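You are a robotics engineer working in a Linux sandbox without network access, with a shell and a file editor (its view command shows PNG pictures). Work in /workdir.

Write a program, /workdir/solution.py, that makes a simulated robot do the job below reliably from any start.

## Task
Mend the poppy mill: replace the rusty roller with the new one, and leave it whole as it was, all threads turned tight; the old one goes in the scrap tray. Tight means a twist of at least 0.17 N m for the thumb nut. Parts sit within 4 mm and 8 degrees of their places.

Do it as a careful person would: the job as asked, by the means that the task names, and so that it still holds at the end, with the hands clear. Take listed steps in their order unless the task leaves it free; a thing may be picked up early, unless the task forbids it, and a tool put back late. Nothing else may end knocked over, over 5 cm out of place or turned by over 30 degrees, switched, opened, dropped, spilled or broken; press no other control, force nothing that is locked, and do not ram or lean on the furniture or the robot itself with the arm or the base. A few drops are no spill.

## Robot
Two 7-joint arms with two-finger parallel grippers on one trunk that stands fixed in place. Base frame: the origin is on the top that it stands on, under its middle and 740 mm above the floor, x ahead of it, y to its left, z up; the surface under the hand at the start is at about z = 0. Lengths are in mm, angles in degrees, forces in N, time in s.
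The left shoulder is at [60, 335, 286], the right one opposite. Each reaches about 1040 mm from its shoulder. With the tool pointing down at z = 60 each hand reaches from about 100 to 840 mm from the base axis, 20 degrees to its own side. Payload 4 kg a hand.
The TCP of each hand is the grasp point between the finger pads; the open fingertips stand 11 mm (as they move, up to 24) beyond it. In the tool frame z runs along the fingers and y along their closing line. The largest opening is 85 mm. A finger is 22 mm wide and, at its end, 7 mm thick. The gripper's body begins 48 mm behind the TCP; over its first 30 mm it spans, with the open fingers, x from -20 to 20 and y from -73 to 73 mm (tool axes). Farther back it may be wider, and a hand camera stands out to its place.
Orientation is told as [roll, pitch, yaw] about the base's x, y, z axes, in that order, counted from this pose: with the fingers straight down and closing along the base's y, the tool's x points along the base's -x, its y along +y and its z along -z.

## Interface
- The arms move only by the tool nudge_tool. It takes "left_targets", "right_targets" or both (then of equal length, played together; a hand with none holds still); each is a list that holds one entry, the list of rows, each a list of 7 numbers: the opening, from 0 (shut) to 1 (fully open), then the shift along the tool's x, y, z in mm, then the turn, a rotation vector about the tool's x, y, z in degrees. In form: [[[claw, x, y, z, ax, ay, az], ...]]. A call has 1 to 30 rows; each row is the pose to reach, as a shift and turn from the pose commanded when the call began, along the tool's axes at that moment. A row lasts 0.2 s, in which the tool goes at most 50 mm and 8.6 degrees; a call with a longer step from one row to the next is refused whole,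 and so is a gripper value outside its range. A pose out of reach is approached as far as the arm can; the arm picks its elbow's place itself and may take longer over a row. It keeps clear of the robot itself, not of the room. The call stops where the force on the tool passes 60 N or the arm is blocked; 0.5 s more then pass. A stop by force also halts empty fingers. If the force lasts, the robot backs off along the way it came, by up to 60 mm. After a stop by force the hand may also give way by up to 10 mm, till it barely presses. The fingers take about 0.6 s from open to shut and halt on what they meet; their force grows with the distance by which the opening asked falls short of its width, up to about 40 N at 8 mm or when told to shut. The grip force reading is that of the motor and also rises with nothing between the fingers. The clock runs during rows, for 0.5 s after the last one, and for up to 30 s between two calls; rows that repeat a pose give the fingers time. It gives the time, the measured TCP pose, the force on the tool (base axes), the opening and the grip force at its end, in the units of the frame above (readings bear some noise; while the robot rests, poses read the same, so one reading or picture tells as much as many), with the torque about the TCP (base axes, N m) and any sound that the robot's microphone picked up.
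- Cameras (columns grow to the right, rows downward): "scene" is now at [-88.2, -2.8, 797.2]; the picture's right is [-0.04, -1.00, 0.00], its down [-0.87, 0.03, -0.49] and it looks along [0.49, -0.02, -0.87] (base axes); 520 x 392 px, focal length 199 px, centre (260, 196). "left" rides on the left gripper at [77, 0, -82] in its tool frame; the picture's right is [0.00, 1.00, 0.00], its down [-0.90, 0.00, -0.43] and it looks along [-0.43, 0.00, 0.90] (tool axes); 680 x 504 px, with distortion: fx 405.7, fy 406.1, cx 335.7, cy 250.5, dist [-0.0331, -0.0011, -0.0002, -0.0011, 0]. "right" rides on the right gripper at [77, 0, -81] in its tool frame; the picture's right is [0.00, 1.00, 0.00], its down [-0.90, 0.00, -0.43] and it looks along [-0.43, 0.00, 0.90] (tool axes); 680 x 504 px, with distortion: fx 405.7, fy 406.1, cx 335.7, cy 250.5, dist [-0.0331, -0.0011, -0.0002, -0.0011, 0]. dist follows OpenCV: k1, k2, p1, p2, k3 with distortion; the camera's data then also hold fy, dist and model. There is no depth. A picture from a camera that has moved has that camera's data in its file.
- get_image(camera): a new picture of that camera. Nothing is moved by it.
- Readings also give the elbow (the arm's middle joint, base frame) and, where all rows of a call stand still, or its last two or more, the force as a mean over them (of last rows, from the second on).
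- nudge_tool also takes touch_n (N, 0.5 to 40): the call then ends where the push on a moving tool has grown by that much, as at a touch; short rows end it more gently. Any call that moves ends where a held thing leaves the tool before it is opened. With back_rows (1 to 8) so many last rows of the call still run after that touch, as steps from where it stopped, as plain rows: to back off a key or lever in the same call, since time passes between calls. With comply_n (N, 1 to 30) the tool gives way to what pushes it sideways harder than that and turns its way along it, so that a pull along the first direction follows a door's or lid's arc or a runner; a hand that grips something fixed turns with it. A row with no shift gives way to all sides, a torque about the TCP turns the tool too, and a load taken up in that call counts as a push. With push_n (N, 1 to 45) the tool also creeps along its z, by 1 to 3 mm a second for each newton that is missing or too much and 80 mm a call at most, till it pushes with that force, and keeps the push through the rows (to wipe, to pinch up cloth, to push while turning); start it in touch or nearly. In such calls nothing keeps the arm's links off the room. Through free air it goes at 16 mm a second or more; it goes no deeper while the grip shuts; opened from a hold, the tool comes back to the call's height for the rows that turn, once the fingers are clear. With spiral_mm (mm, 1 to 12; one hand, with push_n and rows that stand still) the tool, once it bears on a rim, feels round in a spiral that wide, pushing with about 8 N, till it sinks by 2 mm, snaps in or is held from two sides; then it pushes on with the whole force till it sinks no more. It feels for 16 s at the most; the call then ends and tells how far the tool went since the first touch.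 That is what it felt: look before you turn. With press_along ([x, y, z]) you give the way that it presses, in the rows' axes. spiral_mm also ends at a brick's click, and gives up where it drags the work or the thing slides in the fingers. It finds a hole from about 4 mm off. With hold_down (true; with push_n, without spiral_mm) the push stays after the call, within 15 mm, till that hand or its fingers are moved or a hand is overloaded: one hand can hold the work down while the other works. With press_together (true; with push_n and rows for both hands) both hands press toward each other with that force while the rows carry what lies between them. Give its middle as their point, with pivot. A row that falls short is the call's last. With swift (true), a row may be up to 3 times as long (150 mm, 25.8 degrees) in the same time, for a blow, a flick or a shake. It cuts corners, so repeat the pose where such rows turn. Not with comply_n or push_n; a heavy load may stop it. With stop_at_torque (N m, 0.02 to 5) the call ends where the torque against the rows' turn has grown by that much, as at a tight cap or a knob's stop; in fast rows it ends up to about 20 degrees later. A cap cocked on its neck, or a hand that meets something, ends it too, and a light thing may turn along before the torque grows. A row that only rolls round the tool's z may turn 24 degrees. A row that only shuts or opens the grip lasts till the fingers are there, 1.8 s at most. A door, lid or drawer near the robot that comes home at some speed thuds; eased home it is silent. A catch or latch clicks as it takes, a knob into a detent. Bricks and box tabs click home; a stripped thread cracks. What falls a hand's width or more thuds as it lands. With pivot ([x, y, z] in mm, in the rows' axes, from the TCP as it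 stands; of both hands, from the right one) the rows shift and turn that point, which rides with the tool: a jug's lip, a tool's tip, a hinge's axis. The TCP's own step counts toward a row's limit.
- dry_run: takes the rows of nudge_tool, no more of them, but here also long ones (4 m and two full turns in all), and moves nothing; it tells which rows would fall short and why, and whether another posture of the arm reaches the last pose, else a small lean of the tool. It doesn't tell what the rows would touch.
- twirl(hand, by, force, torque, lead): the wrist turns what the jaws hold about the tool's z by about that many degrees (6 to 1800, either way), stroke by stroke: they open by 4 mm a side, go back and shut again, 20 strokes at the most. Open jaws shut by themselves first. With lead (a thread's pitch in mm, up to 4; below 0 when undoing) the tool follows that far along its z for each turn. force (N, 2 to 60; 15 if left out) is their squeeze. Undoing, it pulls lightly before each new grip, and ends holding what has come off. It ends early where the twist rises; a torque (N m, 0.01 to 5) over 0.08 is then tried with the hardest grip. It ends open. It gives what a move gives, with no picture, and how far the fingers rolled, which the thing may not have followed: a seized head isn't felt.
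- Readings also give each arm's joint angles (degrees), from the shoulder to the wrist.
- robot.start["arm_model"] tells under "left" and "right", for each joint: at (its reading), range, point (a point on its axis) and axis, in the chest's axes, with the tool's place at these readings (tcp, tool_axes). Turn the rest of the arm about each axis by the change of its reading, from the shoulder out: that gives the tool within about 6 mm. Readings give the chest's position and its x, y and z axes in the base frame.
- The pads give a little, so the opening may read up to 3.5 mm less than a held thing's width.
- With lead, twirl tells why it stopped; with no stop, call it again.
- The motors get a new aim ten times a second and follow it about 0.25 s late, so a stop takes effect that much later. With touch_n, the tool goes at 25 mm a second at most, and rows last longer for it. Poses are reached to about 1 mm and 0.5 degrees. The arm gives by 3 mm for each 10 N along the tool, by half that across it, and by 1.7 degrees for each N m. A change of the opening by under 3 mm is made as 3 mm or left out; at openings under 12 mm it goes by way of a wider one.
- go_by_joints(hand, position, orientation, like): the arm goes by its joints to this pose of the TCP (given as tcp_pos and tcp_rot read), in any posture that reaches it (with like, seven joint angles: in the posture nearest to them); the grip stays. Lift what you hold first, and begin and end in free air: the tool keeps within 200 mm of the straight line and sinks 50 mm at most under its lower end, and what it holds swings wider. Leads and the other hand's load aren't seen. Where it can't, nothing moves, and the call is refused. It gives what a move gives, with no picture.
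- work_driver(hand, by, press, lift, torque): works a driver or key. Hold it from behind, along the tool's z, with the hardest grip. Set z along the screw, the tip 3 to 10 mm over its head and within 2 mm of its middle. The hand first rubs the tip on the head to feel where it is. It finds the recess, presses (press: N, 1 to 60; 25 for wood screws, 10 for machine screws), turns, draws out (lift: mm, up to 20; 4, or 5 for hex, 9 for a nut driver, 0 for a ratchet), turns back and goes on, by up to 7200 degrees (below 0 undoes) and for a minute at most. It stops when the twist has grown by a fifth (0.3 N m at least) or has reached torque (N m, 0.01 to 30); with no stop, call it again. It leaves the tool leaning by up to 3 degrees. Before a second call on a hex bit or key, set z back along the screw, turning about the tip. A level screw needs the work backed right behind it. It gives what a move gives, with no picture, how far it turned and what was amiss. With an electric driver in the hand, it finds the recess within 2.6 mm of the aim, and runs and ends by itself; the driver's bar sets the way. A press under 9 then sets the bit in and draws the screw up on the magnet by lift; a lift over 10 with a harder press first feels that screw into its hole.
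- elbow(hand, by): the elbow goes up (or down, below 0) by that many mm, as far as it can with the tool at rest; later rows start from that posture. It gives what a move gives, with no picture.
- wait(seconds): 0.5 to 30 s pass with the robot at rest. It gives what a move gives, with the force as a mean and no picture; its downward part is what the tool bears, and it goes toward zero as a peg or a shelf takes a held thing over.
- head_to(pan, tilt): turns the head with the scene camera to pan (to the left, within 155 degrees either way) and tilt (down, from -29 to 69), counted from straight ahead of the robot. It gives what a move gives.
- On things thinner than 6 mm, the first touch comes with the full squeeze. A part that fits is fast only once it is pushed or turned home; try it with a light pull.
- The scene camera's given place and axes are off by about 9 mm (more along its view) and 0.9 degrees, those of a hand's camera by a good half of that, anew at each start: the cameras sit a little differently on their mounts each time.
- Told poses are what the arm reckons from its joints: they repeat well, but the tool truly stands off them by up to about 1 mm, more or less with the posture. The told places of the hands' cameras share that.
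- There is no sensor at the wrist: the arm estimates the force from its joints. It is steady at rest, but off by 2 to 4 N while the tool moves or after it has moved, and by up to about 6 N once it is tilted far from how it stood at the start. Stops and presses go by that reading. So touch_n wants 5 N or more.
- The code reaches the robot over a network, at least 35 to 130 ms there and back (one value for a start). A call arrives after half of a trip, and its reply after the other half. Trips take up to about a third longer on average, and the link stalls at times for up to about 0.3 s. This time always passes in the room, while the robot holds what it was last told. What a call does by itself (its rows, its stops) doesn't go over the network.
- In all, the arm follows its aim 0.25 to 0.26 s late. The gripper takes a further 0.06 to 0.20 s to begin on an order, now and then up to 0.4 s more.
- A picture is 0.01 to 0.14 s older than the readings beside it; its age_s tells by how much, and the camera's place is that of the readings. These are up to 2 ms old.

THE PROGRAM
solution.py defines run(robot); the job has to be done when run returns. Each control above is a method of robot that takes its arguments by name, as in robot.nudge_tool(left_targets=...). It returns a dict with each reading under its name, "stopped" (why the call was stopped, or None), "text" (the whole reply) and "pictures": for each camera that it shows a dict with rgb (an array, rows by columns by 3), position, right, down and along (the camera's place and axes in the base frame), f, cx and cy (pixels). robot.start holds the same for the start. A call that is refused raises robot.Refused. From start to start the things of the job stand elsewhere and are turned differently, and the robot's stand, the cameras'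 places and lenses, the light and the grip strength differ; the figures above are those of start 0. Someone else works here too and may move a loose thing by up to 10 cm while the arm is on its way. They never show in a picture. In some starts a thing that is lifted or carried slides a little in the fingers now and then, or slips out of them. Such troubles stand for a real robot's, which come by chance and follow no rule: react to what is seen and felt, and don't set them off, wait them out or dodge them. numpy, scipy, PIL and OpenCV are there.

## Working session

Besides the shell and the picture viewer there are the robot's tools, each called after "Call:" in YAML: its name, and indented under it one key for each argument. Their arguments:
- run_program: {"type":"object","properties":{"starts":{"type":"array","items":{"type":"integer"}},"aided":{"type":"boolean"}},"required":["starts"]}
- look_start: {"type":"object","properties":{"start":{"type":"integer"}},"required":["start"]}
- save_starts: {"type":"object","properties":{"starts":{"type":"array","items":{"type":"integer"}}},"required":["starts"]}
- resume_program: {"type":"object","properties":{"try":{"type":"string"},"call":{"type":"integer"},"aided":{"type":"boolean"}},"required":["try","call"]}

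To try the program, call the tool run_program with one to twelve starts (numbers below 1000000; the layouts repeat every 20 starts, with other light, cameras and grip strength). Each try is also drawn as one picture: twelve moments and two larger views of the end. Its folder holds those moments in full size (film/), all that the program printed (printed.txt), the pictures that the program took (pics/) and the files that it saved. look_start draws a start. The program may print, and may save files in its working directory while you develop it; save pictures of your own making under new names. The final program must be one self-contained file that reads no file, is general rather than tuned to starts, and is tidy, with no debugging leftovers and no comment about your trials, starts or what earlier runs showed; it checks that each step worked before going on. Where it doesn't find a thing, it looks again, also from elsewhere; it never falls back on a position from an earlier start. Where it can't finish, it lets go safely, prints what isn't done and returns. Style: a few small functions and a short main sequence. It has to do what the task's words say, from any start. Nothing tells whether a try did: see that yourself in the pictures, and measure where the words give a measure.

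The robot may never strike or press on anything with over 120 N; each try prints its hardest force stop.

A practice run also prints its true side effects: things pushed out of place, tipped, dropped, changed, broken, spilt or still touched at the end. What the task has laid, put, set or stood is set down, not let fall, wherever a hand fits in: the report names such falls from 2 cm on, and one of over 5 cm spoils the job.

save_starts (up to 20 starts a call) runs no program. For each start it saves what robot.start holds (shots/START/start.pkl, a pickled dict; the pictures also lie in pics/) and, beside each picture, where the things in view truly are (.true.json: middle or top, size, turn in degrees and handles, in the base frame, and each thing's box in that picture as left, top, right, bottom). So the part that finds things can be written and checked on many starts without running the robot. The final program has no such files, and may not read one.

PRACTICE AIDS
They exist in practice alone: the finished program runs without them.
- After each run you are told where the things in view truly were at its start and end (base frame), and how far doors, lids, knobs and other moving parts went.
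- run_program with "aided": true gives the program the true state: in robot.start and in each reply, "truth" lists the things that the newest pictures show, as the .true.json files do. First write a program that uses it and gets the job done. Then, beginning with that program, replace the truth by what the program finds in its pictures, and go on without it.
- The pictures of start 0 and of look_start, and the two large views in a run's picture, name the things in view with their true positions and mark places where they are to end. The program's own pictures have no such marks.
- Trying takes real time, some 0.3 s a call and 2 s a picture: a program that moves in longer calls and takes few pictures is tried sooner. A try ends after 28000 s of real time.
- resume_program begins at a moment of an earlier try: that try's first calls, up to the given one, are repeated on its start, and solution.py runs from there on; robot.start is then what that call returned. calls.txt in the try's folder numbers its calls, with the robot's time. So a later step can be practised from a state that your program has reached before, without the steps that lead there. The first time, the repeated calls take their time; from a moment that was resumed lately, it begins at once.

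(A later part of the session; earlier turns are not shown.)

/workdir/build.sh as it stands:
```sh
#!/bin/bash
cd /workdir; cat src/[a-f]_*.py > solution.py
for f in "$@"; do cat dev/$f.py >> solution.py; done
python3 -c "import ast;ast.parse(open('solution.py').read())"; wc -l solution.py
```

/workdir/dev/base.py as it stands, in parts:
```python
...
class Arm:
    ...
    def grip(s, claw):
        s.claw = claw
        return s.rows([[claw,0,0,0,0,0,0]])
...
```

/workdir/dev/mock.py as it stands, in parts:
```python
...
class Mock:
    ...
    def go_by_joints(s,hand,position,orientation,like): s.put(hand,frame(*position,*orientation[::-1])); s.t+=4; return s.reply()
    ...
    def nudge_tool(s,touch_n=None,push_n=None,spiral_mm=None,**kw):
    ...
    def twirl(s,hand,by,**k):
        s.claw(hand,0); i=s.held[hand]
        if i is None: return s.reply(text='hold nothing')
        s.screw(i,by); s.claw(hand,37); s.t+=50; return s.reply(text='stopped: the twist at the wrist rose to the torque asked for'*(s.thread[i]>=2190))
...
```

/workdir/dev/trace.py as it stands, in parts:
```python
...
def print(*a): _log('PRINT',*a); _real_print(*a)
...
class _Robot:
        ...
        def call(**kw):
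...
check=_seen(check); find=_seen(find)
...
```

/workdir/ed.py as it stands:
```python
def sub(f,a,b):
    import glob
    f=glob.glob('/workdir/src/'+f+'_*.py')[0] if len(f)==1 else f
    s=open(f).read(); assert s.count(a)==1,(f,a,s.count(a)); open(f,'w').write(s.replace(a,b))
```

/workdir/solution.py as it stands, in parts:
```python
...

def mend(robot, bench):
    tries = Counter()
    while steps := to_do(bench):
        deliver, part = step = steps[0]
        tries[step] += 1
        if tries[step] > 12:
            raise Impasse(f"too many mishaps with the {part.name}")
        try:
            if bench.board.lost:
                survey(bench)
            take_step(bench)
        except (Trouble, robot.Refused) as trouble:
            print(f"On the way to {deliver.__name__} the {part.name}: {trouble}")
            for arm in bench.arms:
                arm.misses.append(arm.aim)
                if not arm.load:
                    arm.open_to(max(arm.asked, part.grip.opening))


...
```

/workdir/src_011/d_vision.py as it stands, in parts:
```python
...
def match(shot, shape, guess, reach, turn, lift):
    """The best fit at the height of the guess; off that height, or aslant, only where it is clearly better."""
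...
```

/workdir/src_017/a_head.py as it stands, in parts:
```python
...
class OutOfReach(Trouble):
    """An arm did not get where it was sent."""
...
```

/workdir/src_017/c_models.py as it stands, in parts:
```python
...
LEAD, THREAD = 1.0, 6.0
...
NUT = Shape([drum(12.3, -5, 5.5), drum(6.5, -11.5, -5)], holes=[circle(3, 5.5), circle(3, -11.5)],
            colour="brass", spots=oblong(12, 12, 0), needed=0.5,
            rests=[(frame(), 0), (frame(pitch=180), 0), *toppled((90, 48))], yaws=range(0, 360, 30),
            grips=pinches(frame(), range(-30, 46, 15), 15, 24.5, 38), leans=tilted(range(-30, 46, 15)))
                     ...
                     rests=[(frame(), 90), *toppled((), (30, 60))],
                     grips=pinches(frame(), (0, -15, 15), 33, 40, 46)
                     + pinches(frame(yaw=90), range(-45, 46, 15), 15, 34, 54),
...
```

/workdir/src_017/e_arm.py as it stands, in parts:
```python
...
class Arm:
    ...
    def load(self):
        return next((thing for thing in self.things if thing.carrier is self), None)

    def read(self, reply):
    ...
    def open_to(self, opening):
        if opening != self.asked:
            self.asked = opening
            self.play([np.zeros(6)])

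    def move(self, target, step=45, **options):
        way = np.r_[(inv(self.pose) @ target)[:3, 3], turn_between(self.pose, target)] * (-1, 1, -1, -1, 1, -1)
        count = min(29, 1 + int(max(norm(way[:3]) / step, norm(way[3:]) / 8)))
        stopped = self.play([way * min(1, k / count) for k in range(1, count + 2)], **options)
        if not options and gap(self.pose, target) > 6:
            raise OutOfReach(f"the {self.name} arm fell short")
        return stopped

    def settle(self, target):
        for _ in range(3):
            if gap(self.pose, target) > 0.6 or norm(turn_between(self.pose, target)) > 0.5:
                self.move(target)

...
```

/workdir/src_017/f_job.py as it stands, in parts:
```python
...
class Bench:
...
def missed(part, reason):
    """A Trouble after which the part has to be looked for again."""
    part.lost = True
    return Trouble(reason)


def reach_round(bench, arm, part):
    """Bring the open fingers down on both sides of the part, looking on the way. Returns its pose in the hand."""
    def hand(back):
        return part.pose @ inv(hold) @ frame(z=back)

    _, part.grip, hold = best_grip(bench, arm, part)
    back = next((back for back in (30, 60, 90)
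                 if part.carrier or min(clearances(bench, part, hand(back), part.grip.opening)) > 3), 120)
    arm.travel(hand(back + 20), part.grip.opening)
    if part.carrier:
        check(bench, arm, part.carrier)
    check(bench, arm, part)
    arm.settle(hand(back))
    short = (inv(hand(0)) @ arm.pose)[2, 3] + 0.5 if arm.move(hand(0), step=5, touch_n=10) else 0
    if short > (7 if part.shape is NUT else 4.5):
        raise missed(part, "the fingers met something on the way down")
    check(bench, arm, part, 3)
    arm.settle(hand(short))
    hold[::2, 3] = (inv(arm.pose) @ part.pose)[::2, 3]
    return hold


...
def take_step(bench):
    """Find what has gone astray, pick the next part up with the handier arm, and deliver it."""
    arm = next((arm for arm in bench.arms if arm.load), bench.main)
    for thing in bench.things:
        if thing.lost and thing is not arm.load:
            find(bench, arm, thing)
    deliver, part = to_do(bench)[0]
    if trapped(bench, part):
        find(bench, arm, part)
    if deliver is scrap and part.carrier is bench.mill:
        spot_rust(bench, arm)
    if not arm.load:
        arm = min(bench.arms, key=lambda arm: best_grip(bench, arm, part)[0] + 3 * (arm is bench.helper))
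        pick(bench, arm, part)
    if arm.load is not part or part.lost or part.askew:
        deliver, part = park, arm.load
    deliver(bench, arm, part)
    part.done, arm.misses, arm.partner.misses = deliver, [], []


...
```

```bash
cd /workdir && python3 - <<'E'
from ed import sub
sub('c','33, 40, 46)','33, 40, 45)')
sub('f','''    """Bring the open fingers down on both sides of the part, looking on the way. Returns its pose in the hand."""
''','''    """Bring the fingers down on both sides of the part, looking on the way. Returns its pose in the hand.

    Fingers that come to rest on something just beside the part close in on it and go on.
    """
''')
sub('f','''    short = (inv(hand(0)) @ arm.pose)[2, 3] + 0.5 if arm.move(hand(0), step=5, touch_n=10) else 0
    if short > (7 if part.shape is NUT else 4.5):
        raise missed(part, "the fingers met something on the way down")
    check(bench, arm, part, 3)
    arm.settle(hand(short))
    hold[::2, 3] = (inv(arm.pose) @ part.pose)[::2, 3]
    return hold
''','''    for opening in (part.grip.opening, part.grip.width):
        arm.open_to(opening)
        touched = arm.move(hand(0), step=5, touch_n=10)
        short = (inv(hand(0)) @ arm.pose)[2, 3] + 0.5
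        if short > 7:
            break
        check(bench, arm, part, 3)
        arm.settle(hand(short if touched or short > 3.3 else 0))
        if short < 4 or part.shape is NUT:
            hold[::2, 3] = (inv(arm.pose) @ part.pose)[::2, 3]
            return hold
    raise missed(part, "the fingers met something on the way down")
''')
sub('f','''                if not arm.load:
                    arm.open_to(max(arm.asked, part.grip.opening))
''','''                if not arm.load:
                    arm.open_to(max(arm.asked, part.grip.opening))
                elif isinstance(trouble, OutOfReach):
                    arm.load.lost = True    # it is parked, and the other arm gets its chance
''')
E
cat > t_lag.py <<'E'
import re,glob,numpy as np,collections
D=collections.defaultdict(list)
for f in sorted(glob.glob('runs/017_start*/log.txt')):
    L=open(f).read().split('\n')
    for i,l in enumerate(L[:-3]):
        m=re.match(r'#\d+ t\d+ \w n\d+\[(.*?)\]t > ',l)
        if m and 'changed' not in l and 'CHECK' in L[i+1]:
            n=re.match(r'#\d+ t\d+ \w n\d+\[(.*?)\] > ',L[i+2])
            if n and float(m[1].split()[3])>20: D[L[i+1].split()[1]].append(float(n[1].split()[3]))
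for k,v in D.items(): print(k,len(v),np.percentile(v,[0,50,90,100]))
E
python3 t_lag.py; awk 'length>120{print FILENAME": "FNR": "length}' src/*.py; cat dev/mock.py | head -120
```

```text
hopper 23 [-0.8   0.    0.08  0.4 ]
thumb 68 [-0.7  0.   0.3  1.4]
bridge 24 [-0.6  0.   0.1  0.3]
rusty 12 [0.   1.85 3.35 3.8 ]
new 14 [-1.   -0.05  0.74  0.8 ]
"""offline logic test: python3 dev/mock.py START [fault seed]"""
import os,sys; os.environ['OMP_NUM_THREADS']='1'; os.environ['OPENBLAS_NUM_THREADS']='1'
import glob,json,pickle
n=int(sys.argv[1]); os.makedirs(f'/tmp/mock{n}',exist_ok=True); os.chdir(f'/tmp/mock{n}')
src=''.join(open(f).read() for f in sorted(glob.glob('/workdir/src/[a-f]_*.py')))+open('/workdir/dev/trace.py').read()+(open('/workdir/dev/'+os.environ['X']+'.py').read() if 'X' in os.environ else ''); open('sol.py','w').write(src)
exec(compile(src,'sol.py','exec')); cv2.setNumThreads(1)
rng=np.random.default_rng(int(sys.argv[2]) if len(sys.argv)>2 else n); FAULT=len(sys.argv)>2
st=pickle.load(open(f'/workdir/shots/{n}/start.pkl','rb')); TR={t['name']:t for t in json.load(open(f'/workdir/shots/{n}/pics/000_scene.true.json'))['things'] if 'centre' in t}
def P(name,z,a=0): return frame(*TR[name]['centre'][:2],z,TR[name]['yaw']+a)
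S=P('poppy mill stand',14)
W=[['board',BOARD,P('poppy mill board',0),(205,140,70),0],['scrap tray',TRAY,P('scrap tray',14),(120,125,130),11],['poppy mill stand',STAND,S,(30,50,120),51.7],['bearing bridge',BRIDGE,S@frame(z=68),(170,110,50),12],
 ['poppy hopper',HOPPER,S@frame(z=83),(30,40,170),43.7],['thumb nut',NUT,S@frame(41,0,103.5),(130,100,20),-3],['thumb nut',NUT,S@frame(-41,0,103.5),(130,100,20),-3],['rusty roller',RUSTY_ROLLER,S@frame(0,-17.5,62,90),(110,45,20),0],
 ['crank',STEEL_ROLLER,S@frame(0,17.5,62,90),(170,170,170),0],['roller',STEEL_ROLLER,P('roller',31,90),(170,170,170),0]]
def render(pic,C):
    pic=dict(pic,right=C[:3,0],down=C[:3,1],along=C[:3,2],position=C[:3,3]); h,w=pic['rgb'].shape[:2]; pic.pop('dist',0); pic.pop('fy',0)
    im=np.zeros((h,w,3),np.float32)+(215,195,130); zb=np.full((h,w),1e9); X,Y=np.meshgrid((np.arange(w)-pic['cx'])/pic['f'],(np.arange(h)-pic['cy'])/pic['f'])
    def pr(q): return q[:,:2]/np.maximum(q[:,2:],5)*pic['f']+(pic['cx'],pic['cy'])
    for name,sh,T,col,_ in W:
        L=inv(C)@T
        for sol,pl in list(zip(sh.solids,sh.planes))+[(np.vstack([q+(0,0,.05),q-(0,0,1)]),None) for q in sh.holes]:
            k=1 if pl is not None else .4
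            if pl is None: pl=np.unique(ConvexHull(sol).equations.round(5),axis=0)
            px=pr(apply(L,sol)); a=np.clip(px.min(0)-1,0,(w,h)).astype(int); b=np.clip(px.max(0)+2,0,(w,h)).astype(int); sl=np.s_[a[1]:b[1],a[0]:b[0]]
            if (b-a).min()<1: continue
            N=pl[:,:3]@L[:3,:3].T; d=pl[:,3]-N@L[:3,3]; s=X[sl][...,None]*N[:,0]+Y[sl][...,None]*N[:,1]+N[:,2]+1e-9; t=-d/s
            tin=np.where(s<0,t,0); z=tin.max(2); hit=(z<np.where(s>0,t,1e9).min(2))&(z<zb[sl])&(z>0)
            shade=(.65+(pl[:,:3]@T[:3,:3].T)@(.15,.1,.35))[tin.argmax(2)]*k
            zb[sl][hit]=z[hit]; im[sl][hit]=shade[hit][:,None]*col
    pic['rgb']=np.uint8(np.clip(cv2.GaussianBlur(im,(0,0),.7)+rng.normal(0,2,im.shape),0,255)); return pic
def floor(w):
    p=apply(inv(W[2][2]),w[2][:3,3]); sh=w[1]
    if sh is NUT and norm(p[:2])<9: return 88+sh.depth(w[2])
    if abs(p[0])<50 and abs(p[1])<30:
        seats={NUT:(41,0,123.5),BRIDGE:(0,0,82),HOPPER:(0,0,97)}.get(sh,(0,17.5,76))
        return seats[2]+(0 if norm(abs(p[:2])-seats[:2])<1.2 else 6)
    p=apply(inv(W[1][2]),w[2][:3,3]); return 14+sh.depth(w[2])+4*(abs(p[0])<74 and abs(p[1])<39)
class Mock:
    class Refused(Exception): pass
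    def __init__(s):
        s.start=st; s.t=0; s.H={h:frame(*st[h+'_tcp_pos'],*st[h+'_tcp_rot'][::-1]) for h in ('left','right')}; s.o={h:85 for h in s.H}; s.held={h:None for h in s.H}; s.thread={5:2190,6:2190}
        s.C={h:np.vstack([np.transpose([p[k] for k in ('right','down','along','position')]),[0,0,0,1]]) for h,p in st['pictures'].items()}
        for h in s.H: s.C[h]=inv(s.H[h])@s.C[h]
        s.E={h:frame(*rng.normal(0,(3,3,7,.2,.3,.3))) for h in s.C}
    def reply(s,stopped=None,text=''):
        r=dict(stopped=stopped,text=text+(stopped or ''),time_s=s.t)
        for h,H in s.H.items(): r.update({h+'_tcp_pos':H[:3,3].round(1),h+'_tcp_rot':_six(H)[3:][::-1].round(1),h+'_opening':s.o[h],h+'_wrist_force':[0],h+'_ft_torque':[0,0,0],h+'_joint angles':s.joints(h)})
        return r
    def joints(s,h):
        sd=1 if h=='left' else -1; w=apply(s.H[h],(0,0,310))-(60,335*sd,286); tw=-sd*wrap(yaw_of(s.H[h])-np.degrees(np.arctan2(w[1],w[0]))-180)
        return [norm(w),0,.6*tw,0,0,0,.5*tw]
    def head_to(s,**k): return s.reply()
    def wait(s,**k): return s.reply()
    def get_image(s,camera):
        C=s.H.get(camera,np.eye(4))@s.C[camera]; p=render(st['pictures'][camera],C@s.E[camera]); p.update(right=C[:3,0],down=C[:3,1],along=C[:3,2],position=C[:3,3])
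        return dict(pictures={camera:p},truth=[dict(name=w[0],centre=apply(w[2],(0,0,w[4])),tilt=tilt_of(w[2])) for w in W])
    def put(s,h,H):
        i=s.held[h]
        if i is not None: W[i][2]=H@inv(s.H[h])@W[i][2]
        s.H[h]=H
    def go_by_joints(s,hand,position,orientation,like): s.put(hand,frame(*position,*orientation[::-1])); s.t+=4; return s.reply()
    def claw(s,h,o):
        i=s.held[h]
        if i is not None:
            if o>s.o[h]:
                s.held[h]=None; s.o[h]=o
                if s.thread.get(i,0)<=0:
                    if i in s.thread:
                        T=W[i][2]; t=tilt_of(T); W[i][2]=frame(*T[:3,3],np.degrees(np.arctan2(T[1,2],T[0,2])),0 if t<25 else 48 if t<66 else 90 if t<118 else 180)
                    if i==4:
                        T=W[i][2]; u=T[2,:3]
                        if T[2,3]-floor(W[i])>15: W[i][2]=frame(*T[:2,3],0,rng.uniform(0,360))@[frame(pitch=66),frame(roll=83),frame(roll=83),frame(pitch=180)][rng.integers(4)]
                        elif tilt_of(T)<16: W[i][2]=levelled(T,T[2,3])
                        else: W[i][2]=frame(*T[:3,3],np.degrees(np.arctan2(T[1,2],T[0,2])))@(frame(pitch=66) if abs(u[0])>abs(u[1]) else frame(pitch=83)@frame(yaw=90))
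                        _log('HOPPER tilt',round(tilt_of(T)),'->',round(tilt_of(W[i][2])))
                    if i==3:
                        T=W[i][2]; u=T[2,:3]; t=tilt_of(T); m=apply(T,BRIDGE.middle)
                        if T[2,3]-floor(W[i])>15: W[i][2]=W[2][2]@frame(rng.uniform(-50,50),rng.choice([-1,1])*rng.uniform(85,100),0,rng.uniform(-10,10)+180*rng.integers(2))@[frame(pitch=80),frame(roll=66),frame(pitch=180)][rng.integers(3)]
                        elif t<60 or t>110: W[i][2]=frame(*m,np.degrees(np.arctan2(T[1,0],T[0,0])),0,180*(t>90))
                        _log('BRIDGE tilt',round(t),'->',round(tilt_of(W[i][2])))
                    if 'X' in os.environ and i in s.thread and W[i][2][2,3]>140: W[i][2]=W[2][2]@frame(3,1,100,rng.uniform(0,360),rng.choice([0,48,90,180]))
                    if W[i][2][2,3]-floor(W[i])>4: _log('FALL',W[i][0],W[i][2][2,3]-floor(W[i]))
                    W[i][2]=at_height(W[i][2],floor(W[i]))
            return
        for i,w in enumerate(W):
            for g in w[1].grips:
                if o<g.width<s.o[h] and (norm((inv(s.H[h])@w[2])[:3,3]+(0,0,15))<12 if w[1] is NUT else norm((inv(s.H[h])@w[2])[:3,3]+(0,0,33))<12 and g.width==40 or any(gap(w[2]@frame(yaw=a)@g.hand,s.H[h])<12 and norm(turn_between(w[2]@frame(yaw=a)@g.hand,s.H[h]))<10 for a in (0,180))): s.held[h]=i; s.o[h]=g.width; return
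        s.o[h]=o
    def screw(s,i,a):
        s.thread[i]=float(np.clip(s.thread[i]+a,0,2190)); W[i][2]=at_height(W[i][2],123.5-s.thread[i]/365)
    def nudge_tool(s,touch_n=None,push_n=None,spiral_mm=None,**kw):
        (k,(rows,)),=[x for x in kw.items() if 'targets' in x[0]]; h=k[:-8]; rows=np.array(rows); assert len(rows)<=30
        d=np.diff(np.vstack([np.zeros(6),rows[:,1:]]),axis=0); assert norm(d[:,:3],axis=1).max()<=50 and norm(d[:,3:],axis=1).max()<=(8.6 if abs(d[:,3:5]).max()>0 else 24),d
        s.t+=.5+.2*len(rows); s.claw(h,rows[0,0]*85); r=rows[-1,1:]*(-1,1,-1,-1,1,-1); D=np.eye(4); D[:3,3]=r[:3]; D[:3,:3]=Rotation.from_rotvec(r[3:],degrees=True).as_matrix(); H=s.H[h]@D; i=s.held[h]
        if i in s.thread and floor(W[i])==123.5 and W[i][2][2,3]<124.5 and (abs(r[5])>20 or s.thread[i]>0):
            if abs(r[5])>20: s.screw(i,-r[5]); s.H[h]=H
            return s.reply('touch' if touch_n else None)
        s.put(h,H)
        if FAULT and i is None and r[2]<-15 and rng.random()<.04:
            w=min([w for w in W[3:] if w[2][2,3]<33],key=lambda w:gap(w[2],H),default=None)
            if w: w[2]=frame(*rng.uniform(-40,40,2))@w[2]@frame(yaw=rng.uniform(-30,30)); _log('FAULT moved',w[0])
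        if i is not None:
            w=W[i]
            if spiral_mm:
                p=apply(inv(W[2][2]),w[2][:3,3]); q=np.sign(p[:2])*{NUT:(41,0),BRIDGE:(0,0),HOPPER:(0,0)}.get(w[1],(0,17.5)); s.put(h,frame(*W[2][2][:2,:2]@(q-p[:2]),-20)@H)
            if w[2][2,3]<floor(w)-.3 and (r[2]<0 or spiral_mm): s.put(h,raised(s.H[h],floor(w)-w[2][2,3])); return s.reply('touch')
            if FAULT and r[2]>20 and rng.random()<(.15 if w[1] is NUT else .05):
                s.held[h]=None; s.o[h]=0; w[2]=at_height(w[2],floor(w)); _log('FAULT slip',w[0])
                if w[1] is NUT:
                    xy=apply(W[2][2],(rng.uniform(-70,70),rng.choice([-1,1])*rng.uniform(80,110),0))[:2] if floor(w)>40 else w[2][:2,3]
                    w[2]=frame(*xy,0,rng.uniform(0,360),rng.choice([0,48,90,90,180])); w[2]=at_height(w[2],floor(w))
                if floor(w)<40: w[2]=frame(*rng.uniform(-15,15,2))@w[2]
                return s.reply('the held thing left the tool')
        return s.reply()
    def twirl(s,hand,by,**k):
        s.claw(hand,0); i=s.held[hand]
        if i is None: return s.reply(text='hold nothing')
        s.screw(i,by); s.claw(hand,37); s.t+=50; return s.reply(text='stopped: the twist at the wrist rose to the torque asked for'*(s.thread[i]>=2190))
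run(Mock())
_real_print(n,'END',[(w[0][-6:],_f(_six(inv(W[2][2])@w[2])[:4],0)) for w in W[3:] if w[0] not in('crank','rusty roller')],'rusty',_f(_six(inv(W[1][2])@W[7][2])[:4],0))
```

```bash
cd /workdir && python3 - <<'E'
from ed import sub
sub('c','33, 40, 45)','33, 40, 44.5)')
sub('f','''    for opening in (part.grip.opening, part.grip.width):
        arm.open_to(opening)
        touched = arm.move(hand(0), step=5, touch_n=10)
        short = (inv(hand(0)) @ arm.pose)[2, 3] + 0.5
        if short > 7:
            break
        check(bench, arm, part, 3)
        arm.settle(hand(short if touched or short > 3.3 else 0))
        if short < 4 or part.shape is NUT:
''','''    for opening, leeway in ((part.grip.opening, 3), (part.grip.width, 5)):
        arm.open_to(opening)
        arm.move(hand(0), step=5, touch_n=10)
        short = (inv(hand(0)) @ arm.pose)[2, 3] + 0.5
        if short > 7:
            break
        check(bench, arm, part, 3)
        arm.settle(hand(short if short > 1.5 else 0))
        if short < leeway or part.shape is NUT:
''')
sub('f','def mend(robot, bench):','def mend(bench, refusal):')
sub('f','        except (Trouble, robot.Refused) as trouble:\n            print(f"On','        except (Trouble, refusal) as trouble:\n            print(f"On')
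sub('f','mend(robot, bench)','mend(bench, robot.Refused)')
E
cat dev/trace.py; python3 -m pyflakes solution.py 2>/dev/null | head
```

```text
# ================= dev trace =================
import time as _time, pickle as _pickle, traceback as _tb
_LOG=open('log.txt','w'); _T0=_time.time(); _N=[0,0]; _LIMIT=3300; _real_print=print; _B=[None]
def _log(*a): _real_print(*a,file=_LOG,flush=True)
def print(*a): _log('PRINT',*a); _real_print(*a)
def _f(v,n=1): return ' '.join(('%.*f'%(n,x)) for x in np.ravel(v))
import warnings as _w; _w.simplefilter('ignore')
def _six(T): return np.r_[T[:3,3],Rotation.from_matrix(T[:3,:3]).as_euler('xyz',degrees=True)[::-1]]
class _Robot:
    def __init__(s,r): s.r=r; s.start=r.start; s.Refused=r.Refused; s.truth=None
    def __getattr__(s,name):
        def call(**kw):
            if _time.time()-_T0>_LIMIT: raise SystemExit('real time budget')
            _N[0]+=1
            try: r=getattr(s.r,name)(**kw)
            except s.Refused as e: _log('#%d REFUSED'%_N[0],name,e,_f(kw.get('position',0),0),_f(kw.get('orientation',0),0)); raise
            if name=='get_image': s.truth=r.get('truth'); return r
            h=kw.get('hand') or ('left' if 'left_targets' in kw else 'right'); rows=kw.get(h+'_targets')
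            what=name[:5] if not rows else 'n%d[%s]%s'%(len(rows[0]),_f(rows[0][-1]),''.join(k[0] for k in kw if 'targets' not in k))
            extra=[l[:110] for l in r['text'].split('\n') if not l.startswith(('left_','right_','chest','head','time_s','truth')) and 'joints allow' not in l]
            _log('#%d t%.0f'%(_N[0],r['time_s']),h[0],what,'>',_f(r[h+'_tcp_pos']),'|',_f(r[h+'_tcp_rot']),'o',r[h+'_opening'],'F',_f(r[h+'_wrist_force'],0),'J',_f(r[h+'_joint angles'],0),*extra)
            return r
        return call
_look=Arm.look
def _look2(self,hidden=()):
    shot=_look(self,hidden); _N[1]+=1
    _pickle.dump(dict(shot.picture,rgb=cv2.imencode('.jpg',shot.picture['rgb'][...,::-1],[1,97,7,0x111111])[1],mount=self.mount,hand=self.pose,opening=self.opening,truth=self.robot.truth,name=self.name,
        things=[(t.name,t.pose,t in hidden,t.lost,t.carrier and t.carrier.name) for t in self.things]),open('s%03d.pkl'%_N[1],'wb'))
    return shot
Arm.look=_look2
_TN={'mill':('poppy mill stand',51.7),'bridge':('bearing bridge',12),'thumb nut':('thumb nut',-3),'hopper':('poppy hopper',43.7),'new roller':('roller',0),'rusty roller':('rusty roller',0),'tray':('scrap tray',11)}
_LAST=[None]; _first=first_best; _search=search; _lying=lying
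def search(*a):
    f=_search(*a); _LAST.append('%02.0f'%min(99,100*f.support)); return f
def lying(*a):
    k=len(_LAST); f=_lying(*a); _LAST[k:]=['%d:%02.0f/%d'%(len(a[0]),100*f.support,round(tilt_of(f.pose)))]; return f
_rocked=rocked
def rocked(*a):
    k=len(_LAST); f=_rocked(*a); _LAST[k:]=['r%02.0f/%d'%(100*f.support,round(tilt_of(f.pose)))]; return f
def _seen(fn):
    def g(bench,arm,thing,*a):
        before=thing.pose; del _LAST[1:]; t0=_time.process_time()
        try: return fn(bench,arm,thing,*a)
        finally:
            n,dz=_TN[thing.name]; c=apply(thing.pose,(0,0,dz)); T=[t for t in arm.robot.truth or [] if t['name']==n and 'centre' in t]
            e=min(((c-t['centre'])@arm.pose[:3,:3] for t in T),key=norm,default=None)
            _log('  ',fn.__name__.upper(),thing.name,'s%d'%_N[1],*_LAST[1:],'at',_f(_six(thing.pose)),'moved',_f(_six(inv(before)@thing.pose)[:4]),'' if e is None else 'ERR '+_f(e),*(['tilt%d/%d'%(tilt_of(thing.pose),min(T,key=lambda t:norm(c-t['centre'])).get('tilt',0))] if T and fn.__name__=='find' else []),'cpu%.1f'%(_time.process_time()-t0))
    return g
check=_seen(check); find=_seen(find)
def _stage(fn):
    def g(bench,arm,*a):
        _log('==',fn.__name__,*[x.name for x in a if hasattr(x,'name')],'rt%d'%(_time.time()-_T0))
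        _pickle.dump(dict(call=_N[0],things=[(t.place,t.seat,t.turns,t.lost,t.carrier and t.carrier.name) for t in bench.things],arms=[(x.mount,x.asked) for x in bench.arms]),open('state%04d.pkl'%_N[0],'wb'))
        r=fn(bench,arm,*a)
        if fn.__name__=='calibrate': _log('   MOUNT',_f(_six(arm.mount),2),'mill',_f(_six(bench.mill.pose)))
        return r
    g.__name__=fn.__name__; return g
calibrate,pick,park,scrap,install,screw_down=map(_stage,(calibrate,pick,park,scrap,install,screw_down))
_run=run
def run(robot):
    try: _run(_Robot(robot))
    except SystemExit: print('real time budget')
    except BaseException: print(_tb.format_exc()[-900:])
    _log('END rt%d cpu%d'%(_time.time()-_T0,_time.process_time()))
```

```bash
cd /workdir && python3 - <<'E'
from ed import sub
sub('f','def mend(bench, refusal):','def mend(bench):')
sub('f','except (Trouble, refusal) as trouble:','except Trouble as trouble:')
sub('f','mend(bench, robot.Refused)','mend(bench)')
sub('f','except (Trouble, arm.robot.Refused) as trouble:','except Trouble as trouble:')
sub('f','arm.read(arm.robot.twirl(hand=arm.name, by=720, force=20, torque=0.4, lead=LEAD))','arm.call(arm.robot.twirl, hand=arm.name, by=720, force=20, torque=0.4, lead=LEAD)')
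sub('e','''    def holds(self, part):''','''    def call(self, control, **arguments):
        try:
            return self.read(control(**arguments))
        except self.robot.Refused as refusal:
            raise OutOfReach(refusal) from None

    def holds(self, part):''')
sub('e','self.read(self.robot.nudge_tool(**{self.name + "_targets": [rows]}, **options))["stopped"]','self.call(self.robot.nudge_tool, **{self.name + "_targets": [rows]}, **options)["stopped"]')
sub('e','''        like = np.array([-self.side * bearing, 20, 0, 105, 0, 55, -self.side * twist])
        angles = Rotation.from_matrix(target[:3, :3]).as_euler("xyz", degrees=True)
        try:
            self.read(self.robot.go_by_joints(hand=self.name, position=target[:3, 3].tolist(),
                                              orientation=angles.tolist(), like=like.tolist()))
        except self.robot.Refused as refusal:
            raise OutOfReach(refusal) from None
''','''        like = [float(-self.side * bearing), 20, 0, 105, 0, 55, float(-self.side * twist)]
        angles = Rotation.from_matrix(target[:3, :3]).as_euler("xyz", degrees=True)
        self.call(self.robot.go_by_joints, hand=self.name, like=like,
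                  position=target[:3, 3].tolist(), orientation=angles.tolist())
''')
E
./build.sh trace; (timeout 280 python3 dev/mock.py 3 | tail -3 | cut -c1-330) & (timeout 280 python3 dev/mock.py 6 5 | tail -5 | cut -c1-330); wait
```

```text
1291 solution.py
The mill is mended, and the rusty roller is in the scrap tray.
3 END [('bridge', '-0 0 68 0'), ('hopper', '-0 -0 83 -0'), ('mb nut', '41 0 104 69'), ('mb nut', '-41 0 104 69'), ('roller', '-0 -18 62 90')] rusty -0 0 21 90
On the way to install the bridge: the bridge is not where it was
On the way to install the thumb nut: it did not come up with the hand
On the way to install the thumb nut: the thumb nut is not where it was
The mill is mended, and the rusty roller is in the scrap tray.
6 END [('bridge', '-0 -0 68 -0'), ('hopper', '0 0 83 -0'), ('mb nut', '41 0 104 108'), ('mb nut', '-41 0 104 108'), ('roller', '0 -17 62 -90')] rusty 0 0 21 90
```

```bash
cd /workdir && cp -r src src_018; grep -c truth solution.py; df -h /workdir | tail -1
```

```text
5
/dev/vda        252G  7.1G   75G   9% /
```

Call:
run_program:
  starts: [600,601,602,603,604,605,606,607,608,609,610,611]

```text
start 600: the program ran to its end; ended at 928 s after 432 calls; force stops 0; side effects: none; picture: runs/018_start600/film.png
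truly, at the start (base frame, mm): poppy mill stand middle [306.0, 30.0, 66.0], turned -111.0 degrees; crank roller middle [315.0, 3.0, 64.0], turned -111.0 degrees; roller middle [374.0, 235.0, 31.0], turned -101.0 degrees; bearing bridge middle [306.0, 30.0, 94.0], turned -111.0 degrees; poppy hopper middle [306.0, 30.0, 141.0], turned -111.0 degrees; thumb nut middle [321.0, 69.0, 114.0], turned -111.0 degrees; rusty roller middle [290.0, 37.0, 76.0], turned -111.0 degrees; scrap tray top [303.0, -277.0, 18.0], turned -90.0 degrees; poppy mill leaflet middle [585.0, -50.0, 133.0], turned -90.0 degrees; scrap tray middle [303.0, -277.0, 25.0], turned -90.0 degrees; poppy mill board middle [301.0, -12.0, 17.0], turned -90.0 degrees
truly, at the end (base frame, mm): poppy mill stand middle [305.0, 29.0, 66.0], turned -110.0 degrees; crank roller middle [314.0, 2.0, 64.0], turned -110.0 degrees; roller middle [289.0, 35.0, 76.0], turned -110.0 degrees; bearing bridge middle [305.0, 29.0, 94.0], turned -110.0 degrees; poppy hopper middle [305.0, 29.0, 140.0], turned -111.0 degrees; thumb nut middle [320.0, 68.0, 114.0], turned -95.0 degrees; rusty roller middle [297.0, -277.0, 35.0], turned -89.0 degrees; scrap tray top [303.0, -277.0, 18.0], turned -90.0 degrees; scrap tray middle [303.0, -277.0, 25.0], turned -90.0 degrees
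The mill is mended, and the rusty roller is in the scrap tray.

start 601: the program ran to its end; ended at 904 s after 430 calls; force stops 0; side effects: none; picture: runs/018_start601/film.png
truly, at the start (base frame, mm): poppy mill stand middle [337.0, -49.0, 66.0], turned -61.0 degrees; crank roller middle [364.0, -60.0, 64.0], turned -61.0 degrees; roller middle [343.0, 277.0, 31.0], turned -52.0 degrees; bearing bridge middle [337.0, -49.0, 94.0], turned -61.0 degrees; poppy hopper middle [337.0, -49.0, 141.0], turned -61.0 degrees; thumb nut middle [317.0, -13.0, 114.0], turned -61.0 degrees; thumb nut middle [357.0, -85.0, 114.0], turned -61.0 degrees; rusty roller middle [322.0, -58.0, 76.0], turned -61.0 degrees; scrap tray top [322.0, -303.0, 18.0], turned -90.0 degrees; scrap tray middle [322.0, -303.0, 25.0], turned -90.0 degrees; poppy mill leaflet middle [609.0, 97.0, 133.0], turned -91.0 degrees; poppy mill board middle [320.0, -38.0, 17.0], turned -90.0 degrees
truly, at the end (base frame, mm): poppy mill stand middle [337.0, -50.0, 66.0], turned -61.0 degrees; crank roller middle [363.0, -61.0, 64.0], turned -61.0 degrees; roller middle [321.0, -58.0, 76.0], turned 119.0 degrees; bearing bridge middle [336.0, -50.0, 94.0], turned -61.0 degrees; poppy hopper middle [336.0, -50.0, 140.0], turned -61.0 degrees; thumb nut middle [317.0, -14.0, 114.0], turned -55.0 degrees; thumb nut middle [357.0, -85.0, 114.0], turned -72.0 degrees; rusty roller middle [317.0, -304.0, 35.0], turned -89.0 degrees; scrap tray top [322.0, -303.0, 18.0], turned -90.0 degrees; scrap tray middle [322.0, -303.0, 25.0], turned -90.0 degrees
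The mill is mended, and the rusty roller is in the scrap tray.

start 602: the program ran to its end; ended at 964 s after 439 calls; force stops 0; side effects: none; picture: runs/018_start602/film.png
truly, at the start (base frame, mm): poppy mill stand middle [281.0, -37.0, 66.0], turned -57.0 degrees; crank roller middle [308.0, -46.0, 64.0], turned -57.0 degrees; roller middle [309.0, 189.0, 31.0], turned 95.0 degrees; bearing bridge middle [281.0, -37.0, 94.0], turned -57.0 degrees; poppy hopper middle [281.0, -37.0, 141.0], turned -57.0 degrees; thumb nut middle [259.0, -3.0, 114.0], turned -57.0 degrees; thumb nut middle [304.0, -71.0, 114.0], turned -57.0 degrees; rusty roller middle [266.0, -47.0, 76.0], turned -57.0 degrees; scrap tray top [337.0, -330.0, 18.0], turned -90.0 degrees; scrap tray middle [337.0, -330.0, 25.0], turned -90.0 degrees; poppy mill board middle [339.0, -65.0, 17.0], turned -90.0 degrees; poppy mill leaflet middle [621.0, -86.0, 133.0], turned -90.0 degrees
truly, at the end (base frame, mm): poppy mill stand middle [281.0, -40.0, 66.0], turned -59.0 degrees; crank roller middle [308.0, -51.0, 64.0], turned -59.0 degrees; roller middle [266.0, -49.0, 76.0], turned 121.0 degrees; bearing bridge middle [282.0, -40.0, 94.0], turned -59.0 degrees; poppy hopper middle [281.0, -40.0, 140.0], turned -59.0 degrees; thumb nut middle [260.0, -5.0, 114.0], turned -59.0 degrees; thumb nut middle [302.0, -76.0, 114.0], turned -73.0 degrees; rusty roller middle [330.0, -330.0, 35.0], turned -90.0 degrees; scrap tray top [337.0, -330.0, 18.0], turned -90.0 degrees; scrap tray middle [337.0, -330.0, 25.0], turned -90.0 degrees
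The mill is mended, and the rusty roller is in the scrap tray.

start 603: the program ran to its end; ended at 1183 s after 520 calls; force stops 0; side effects: none; picture: runs/018_start603/film.png
truly, at the start (base frame, mm): poppy mill stand middle [335.0, -67.0, 66.0], turned -69.0 degrees; crank roller middle [360.0, -81.0, 64.0], turned -69.0 degrees; roller middle [394.0, 252.0, 31.0], turned -107.0 degrees; bearing bridge middle [335.0, -67.0, 94.0], turned -69.0 degrees; poppy hopper middle [335.0, -67.0, 141.0], turned -69.0 degrees; thumb nut middle [321.0, -28.0, 114.0], turned -69.0 degrees; thumb nut middle [350.0, -105.0, 114.0], turned -69.0 degrees; rusty roller middle [319.0, -73.0, 76.0], turned -69.0 degrees; scrap tray top [330.0, -279.0, 18.0], turned -91.0 degrees; scrap tray middle [330.0, -279.0, 25.0], turned -91.0 degrees; poppy mill board middle [334.0, -14.0, 17.0], turned -91.0 degrees; poppy mill leaflet middle [635.0, 0.0, 133.0], turned -90.0 degrees
truly, at the end (base frame, mm): poppy mill stand middle [335.0, -67.0, 66.0], turned -69.0 degrees; crank roller middle [361.0, -81.0, 64.0], turned -69.0 degrees; roller middle [318.0, -72.0, 76.0], turned -68.0 degrees; bearing bridge middle [335.0, -67.0, 94.0], turned -69.0 degrees; poppy hopper middle [335.0, -66.0, 140.0], turned -69.0 degrees; thumb nut middle [320.0, -28.0, 114.0], turned -68.0 degrees; rusty roller middle [333.0, -311.0, 35.0], turned 81.0 degrees; scrap tray top [332.0, -311.0, 18.0], turned -100.0 degrees; scrap tray middle [332.0, -311.0, 25.0], turned -100.0 degrees
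On the way to scrap the rusty roller: it slipped out of the fingers
On the way to scrap the rusty roller: the tray is not where it was
On the way to install the bridge: the bridge is not where it was
On the way to install the hopper: the right arm fell short
The mill is mended, and the rusty roller is in the scrap tray.

start 604: the program ran to its end; ended at 935 s after 451 calls; force stops 0; side effects: none; picture: runs/018_start604/film.png
truly, at the start (base frame, mm): poppy mill stand middle [375.0, -76.0, 66.0], turned -100.0 degrees; crank roller middle [389.0, -101.0, 64.0], turned -100.0 degrees; roller middle [365.0, 290.0, 31.0], turned -138.0 degrees; bearing bridge middle [375.0, -76.0, 94.0], turned -100.0 degrees; poppy hopper middle [375.0, -76.0, 141.0], turned -100.0 degrees; thumb nut middle [383.0, -36.0, 114.0], turned -100.0 degrees; thumb nut middle [368.0, -116.0, 114.0], turned -100.0 degrees; rusty roller middle [358.0, -73.0, 76.0], turned -100.0 degrees; scrap tray top [354.0, -296.0, 18.0], turned -90.0 degrees; poppy mill leaflet middle [635.0, 0.0, 133.0], turned -90.0 degrees; scrap tray middle [354.0, -296.0, 25.0], turned -90.0 degrees; poppy mill board middle [354.0, -31.0, 17.0], turned -90.0 degrees
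truly, at the end (base frame, mm): poppy mill stand middle [376.0, -75.0, 66.0], turned -100.0 degrees; crank roller middle [389.0, -100.0, 64.0], turned -100.0 degrees; roller middle [359.0, -71.0, 76.0], turned -100.0 degrees; bearing bridge middle [377.0, -75.0, 94.0], turned -100.0 degrees; poppy hopper middle [377.0, -75.0, 140.0], turned -101.0 degrees; thumb nut middle [383.0, -35.0, 114.0], turned -99.0 degrees; rusty roller middle [349.0, -296.0, 35.0], turned -90.0 degrees; scrap tray top [355.0, -296.0, 18.0], turned -90.0 degrees; scrap tray middle [355.0, -296.0, 25.0], turned -90.0 degrees
The mill is mended, and the rusty roller is in the scrap tray.

start 605: the program ran to its end; ended at 973 s after 448 calls; force stops 0; side effects: none; picture: runs/018_start605/film.png
truly, at the start (base frame, mm): poppy mill stand middle [378.0, 23.0, 66.0], turned -84.0 degrees; crank roller middle [398.0, 3.0, 64.0], turned -84.0 degrees; roller middle [256.0, 202.0, 31.0], turned 77.0 degrees; bearing bridge middle [378.0, 23.0, 94.0], turned -84.0 degrees; poppy hopper middle [378.0, 23.0, 141.0], turned -84.0 degrees; thumb nut middle [374.0, 64.0, 114.0], turned -84.0 degrees; thumb nut middle [382.0, -17.0, 114.0], turned -84.0 degrees; rusty roller middle [360.0, 22.0, 76.0], turned -84.0 degrees; scrap tray top [301.0, -227.0, 18.0], turned -91.0 degrees; scrap tray middle [301.0, -227.0, 25.0], turned -91.0 degrees; poppy mill leaflet middle [585.0, 50.0, 133.0], turned -90.0 degrees; poppy mill board middle [304.0, 38.0, 17.0], turned -91.0 degrees
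truly, at the end (base frame, mm): poppy mill stand middle [378.0, 23.0, 66.0], turned -84.0 degrees; crank roller middle [398.0, 2.0, 64.0], turned -84.0 degrees; roller middle [360.0, 21.0, 76.0], turned 96.0 degrees; bearing bridge middle [379.0, 23.0, 94.0], turned -84.0 degrees; poppy hopper middle [379.0, 24.0, 140.0], turned -84.0 degrees; rusty roller middle [306.0, -227.0, 35.0], turned -91.0 degrees; scrap tray top [302.0, -227.0, 18.0], turned -91.0 degrees; scrap tray middle [302.0, -227.0, 25.0], turned -91.0 degrees
The mill is mended, and the rusty roller is in the scrap tray.

start 606: the program ran to its end; ended at 1287 s after 534 calls; force stops 0; side effects: none; picture: runs/018_start606/film.png
truly, at the start (base frame, mm): poppy mill stand middle [277.0, -53.0, 66.0], turned -108.0 degrees; crank roller middle [287.0, -80.0, 64.0], turned -108.0 degrees; roller middle [321.0, 251.0, 31.0], turned 170.0 degrees; bearing bridge middle [277.0, -53.0, 94.0], turned -108.0 degrees; poppy hopper middle [277.0, -53.0, 141.0], turned -108.0 degrees; thumb nut middle [265.0, -92.0, 114.0], turned -108.0 degrees; rusty roller middle [260.0, -47.0, 76.0], turned -108.0 degrees; scrap tray top [331.0, -344.0, 18.0], turned -91.0 degrees; poppy mill leaflet middle [624.0, -83.0, 133.0], turned -89.0 degrees; poppy mill board middle [334.0, -79.0, 17.0], turned -91.0 degrees; scrap tray middle [331.0, -344.0, 25.0], turned -91.0 degrees
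truly, at the end (base frame, mm): poppy mill stand middle [276.0, -53.0, 66.0], turned -109.0 degrees; crank roller middle [285.0, -80.0, 64.0], turned -109.0 degrees; roller middle [259.0, -47.0, 76.0], turned 71.0 degrees; bearing bridge middle [276.0, -52.0, 94.0], turned -109.0 degrees; poppy hopper middle [275.0, -52.0, 140.0], turned -109.0 degrees; thumb nut middle [289.0, -14.0, 114.0], turned -136.0 degrees; rusty roller middle [327.0, -344.0, 35.0], turned -91.0 degrees; scrap tray top [331.0, -344.0, 18.0], turned -91.0 degrees; scrap tray middle [331.0, -344.0, 25.0], turned -91.0 degrees
On the way to park the hopper: it slipped out of the fingers
On the way to park the hopper: the hopper is not where it was
On the way to install the hopper: it slipped out of the fingers
The mill is mended, and the rusty roller is in the scrap tray.

start 607: the program ran to its end; ended at 1010 s after 441 calls; force stops 0; side effects: none; picture: runs/018_start607/film.png
truly, at the start (base frame, mm): poppy mill stand middle [266.0, 10.0, 66.0], turned -106.0 degrees; crank roller middle [277.0, -17.0, 64.0], turned -106.0 degrees; roller middle [414.0, 249.0, 31.0], turned -54.0 degrees; bearing bridge middle [266.0, 10.0, 94.0], turned -106.0 degrees; poppy hopper middle [266.0, 10.0, 141.0], turned -106.0 degrees; thumb nut middle [255.0, -30.0, 114.0], turned -106.0 degrees; rusty roller middle [249.0, 14.0, 76.0], turned -106.0 degrees; scrap tray top [337.0, -296.0, 18.0], turned -89.0 degrees; poppy mill leaflet middle [633.0, 8.0, 133.0], turned -90.0 degrees; poppy mill board middle [334.0, -31.0, 17.0], turned -89.0 degrees; scrap tray middle [337.0, -296.0, 25.0], turned -89.0 degrees
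truly, at the end (base frame, mm): poppy mill stand middle [264.0, 10.0, 66.0], turned -106.0 degrees; crank roller middle [275.0, -17.0, 64.0], turned -106.0 degrees; roller middle [248.0, 15.0, 76.0], turned -106.0 degrees; bearing bridge middle [264.0, 10.0, 94.0], turned -106.0 degrees; poppy hopper middle [263.0, 11.0, 140.0], turned -106.0 degrees; rusty roller middle [331.0, -296.0, 35.0], turned -89.0 degrees; scrap tray top [337.0, -296.0, 18.0], turned -89.0 degrees; scrap tray middle [337.0, -296.0, 25.0], turned -89.0 degrees
The mill is mended, and the rusty roller is in the scrap tray.

start 608: the program ran to its end; ended at 947 s after 440 calls; force stops 0; side effects: none; picture: runs/018_start608/film.png
truly, at the start (base frame, mm): poppy mill stand middle [346.0, -15.0, 66.0], turned -106.0 degrees; crank roller middle [357.0, -41.0, 64.0], turned -106.0 degrees; roller middle [382.0, 283.0, 31.0], turned 73.0 degrees; bearing bridge middle [346.0, -15.0, 94.0], turned -106.0 degrees; poppy hopper middle [346.0, -15.0, 141.0], turned -106.0 degrees; thumb nut middle [357.0, 25.0, 114.0], turned -106.0 degrees; thumb nut middle [335.0, -54.0, 114.0], turned -106.0 degrees; rusty roller middle [329.0, -10.0, 76.0], turned -106.0 degrees; scrap tray top [314.0, -261.0, 18.0], turned -92.0 degrees; scrap tray middle [314.0, -261.0, 25.0], turned -92.0 degrees; poppy mill leaflet middle [624.0, -54.0, 133.0], turned -89.0 degrees; poppy mill board middle [325.0, 4.0, 17.0], turned -92.0 degrees
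truly, at the end (base frame, mm): poppy mill stand middle [345.0, -15.0, 66.0], turned -107.0 degrees; crank roller middle [356.0, -42.0, 64.0], turned -107.0 degrees; roller middle [328.0, -9.0, 76.0], turned 73.0 degrees; bearing bridge middle [345.0, -15.0, 94.0], turned -107.0 degrees; poppy hopper middle [345.0, -16.0, 140.0], turned -107.0 degrees; thumb nut middle [357.0, 24.0, 114.0], turned -118.0 degrees; thumb nut middle [334.0, -54.0, 114.0], turned -119.0 degrees; rusty roller middle [313.0, -260.0, 35.0], turned -92.0 degrees; scrap tray top [314.0, -260.0, 18.0], turned -92.0 degrees; scrap tray middle [314.0, -260.0, 25.0], turned -92.0 degrees
The mill is mended, and the rusty roller is in the scrap tray.

start 609: the program ran to its end; ended at 945 s after 442 calls; force stops 0; side effects: none; picture: runs/018_start609/film.png
truly, at the start (base frame, mm): poppy mill stand middle [343.0, -100.0, 66.0], turned -110.0 degrees; crank roller middle [351.0, -127.0, 64.0], turned -110.0 degrees; roller middle [313.0, 212.0, 31.0], turned -100.0 degrees; bearing bridge middle [343.0, -100.0, 94.0], turned -110.0 degrees; poppy hopper middle [343.0, -100.0, 141.0], turned -110.0 degrees; thumb nut middle [357.0, -62.0, 114.0], turned -110.0 degrees; thumb nut middle [328.0, -139.0, 114.0], turned -110.0 degrees; rusty roller middle [326.0, -94.0, 76.0], turned -110.0 degrees; scrap tray top [360.0, -315.0, 18.0], turned -90.0 degrees; scrap tray middle [360.0, -315.0, 25.0], turned -90.0 degrees; poppy mill board middle [360.0, -50.0, 17.0], turned -90.0 degrees; poppy mill leaflet middle [635.0, -50.0, 133.0], turned -90.0 degrees
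truly, at the end (base frame, mm): poppy mill stand middle [342.0, -102.0, 66.0], turned -111.0 degrees; crank roller middle [351.0, -129.0, 64.0], turned -111.0 degrees; roller middle [326.0, -96.0, 76.0], turned -111.0 degrees; bearing bridge middle [343.0, -101.0, 94.0], turned -111.0 degrees; poppy hopper middle [343.0, -100.0, 140.0], turned 70.0 degrees; thumb nut middle [328.0, -140.0, 114.0], turned -118.0 degrees; rusty roller middle [365.0, -316.0, 35.0], turned -90.0 degrees; scrap tray top [360.0, -315.0, 18.0], turned -90.0 degrees; scrap tray middle [360.0, -315.0, 25.0], turned -90.0 degrees
On the way to install the hopper: the hopper is not where it was
The mill is mended, and the rusty roller is in the scrap tray.

start 610: the program ran to its end; ended at 1147 s after 541 calls; force stops 0; side effects: none; picture: runs/018_start610/film.png
truly, at the start (base frame, mm): poppy mill stand middle [397.0, -30.0, 66.0], turned -63.0 degrees; crank roller middle [423.0, -42.0, 64.0], turned -63.0 degrees; roller middle [429.0, 136.0, 31.0], turned -170.0 degrees; bearing bridge middle [397.0, -30.0, 94.0], turned -63.0 degrees; poppy hopper middle [397.0, -30.0, 141.0], turned -63.0 degrees; thumb nut middle [378.0, 7.0, 114.0], turned -63.0 degrees; thumb nut middle [415.0, -66.0, 114.0], turned -63.0 degrees; rusty roller middle [381.0, -38.0, 76.0], turned -63.0 degrees; scrap tray top [313.0, -351.0, 18.0], turned -94.0 degrees; poppy mill leaflet middle [635.0, -100.0, 133.0], turned -90.0 degrees; poppy mill board middle [331.0, -86.0, 17.0], turned -94.0 degrees; scrap tray middle [313.0, -351.0, 25.0], turned -94.0 degrees
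truly, at the end (base frame, mm): poppy mill stand middle [396.0, -31.0, 66.0], turned -64.0 degrees; crank roller middle [422.0, -43.0, 64.0], turned -64.0 degrees; roller middle [381.0, -39.0, 76.0], turned -64.0 degrees; bearing bridge middle [397.0, -31.0, 94.0], turned -64.0 degrees; poppy hopper middle [396.0, -31.0, 140.0], turned -64.0 degrees; rusty roller middle [313.0, -352.0, 35.0], turned -94.0 degrees; scrap tray top [313.0, -351.0, 18.0], turned -94.0 degrees; scrap tray middle [313.0, -351.0, 25.0], turned -94.0 degrees
On the way to scrap the rusty roller: it slipped out of the fingers
On the way to install the new roller: the new roller is not where it was
On the way to install the thumb nut: the thumb nut is not where it was
On the way to install the thumb nut: the thumb nut is not where it was
The mill is mended, and the rusty roller is in the scrap tray.

start 611: the program ran to its end; ended at 937 s after 446 calls; force stops 0; side effects: none; picture: runs/018_start611/film.png
truly, at the start (base frame, mm): poppy mill stand middle [302.0, -93.0, 66.0], turned -50.0 degrees; crank roller middle [330.0, -99.0, 64.0], turned -50.0 degrees; roller middle [331.0, 310.0, 31.0], turned -3.0 degrees; bearing bridge middle [302.0, -93.0, 94.0], turned -50.0 degrees; poppy hopper middle [302.0, -93.0, 141.0], turned -50.0 degrees; thumb nut middle [276.0, -62.0, 114.0], turned -50.0 degrees; thumb nut middle [328.0, -125.0, 114.0], turned -50.0 degrees; rusty roller middle [289.0, -105.0, 76.0], turned -50.0 degrees; scrap tray top [301.0, -283.0, 18.0], turned -90.0 degrees; scrap tray middle [301.0, -283.0, 25.0], turned -90.0 degrees; poppy mill leaflet middle [586.0, -65.0, 133.0], turned -91.0 degrees; poppy mill board middle [300.0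, -18.0, 17.0], turned -90.0 degrees
truly, at the end (base frame, mm): poppy mill stand middle [301.0, -94.0, 66.0], turned -51.0 degrees; crank roller middle [328.0, -100.0, 64.0], turned -51.0 degrees; roller middle [287.0, -106.0, 76.0], turned -51.0 degrees; bearing bridge middle [301.0, -94.0, 94.0], turned -51.0 degrees; poppy hopper middle [301.0, -94.0, 140.0], turned -51.0 degrees; thumb nut middle [275.0, -62.0, 114.0], turned -64.0 degrees; thumb nut middle [327.0, -126.0, 114.0], turned -55.0 degrees; rusty roller middle [309.0, -283.0, 35.0], turned -90.0 degrees; scrap tray top [301.0, -283.0, 18.0], turned -90.0 degrees; scrap tray middle [301.0, -283.0, 25.0], turned -90.0 degrees
The mill is mended, and the rusty roller is in the scrap tray.
```

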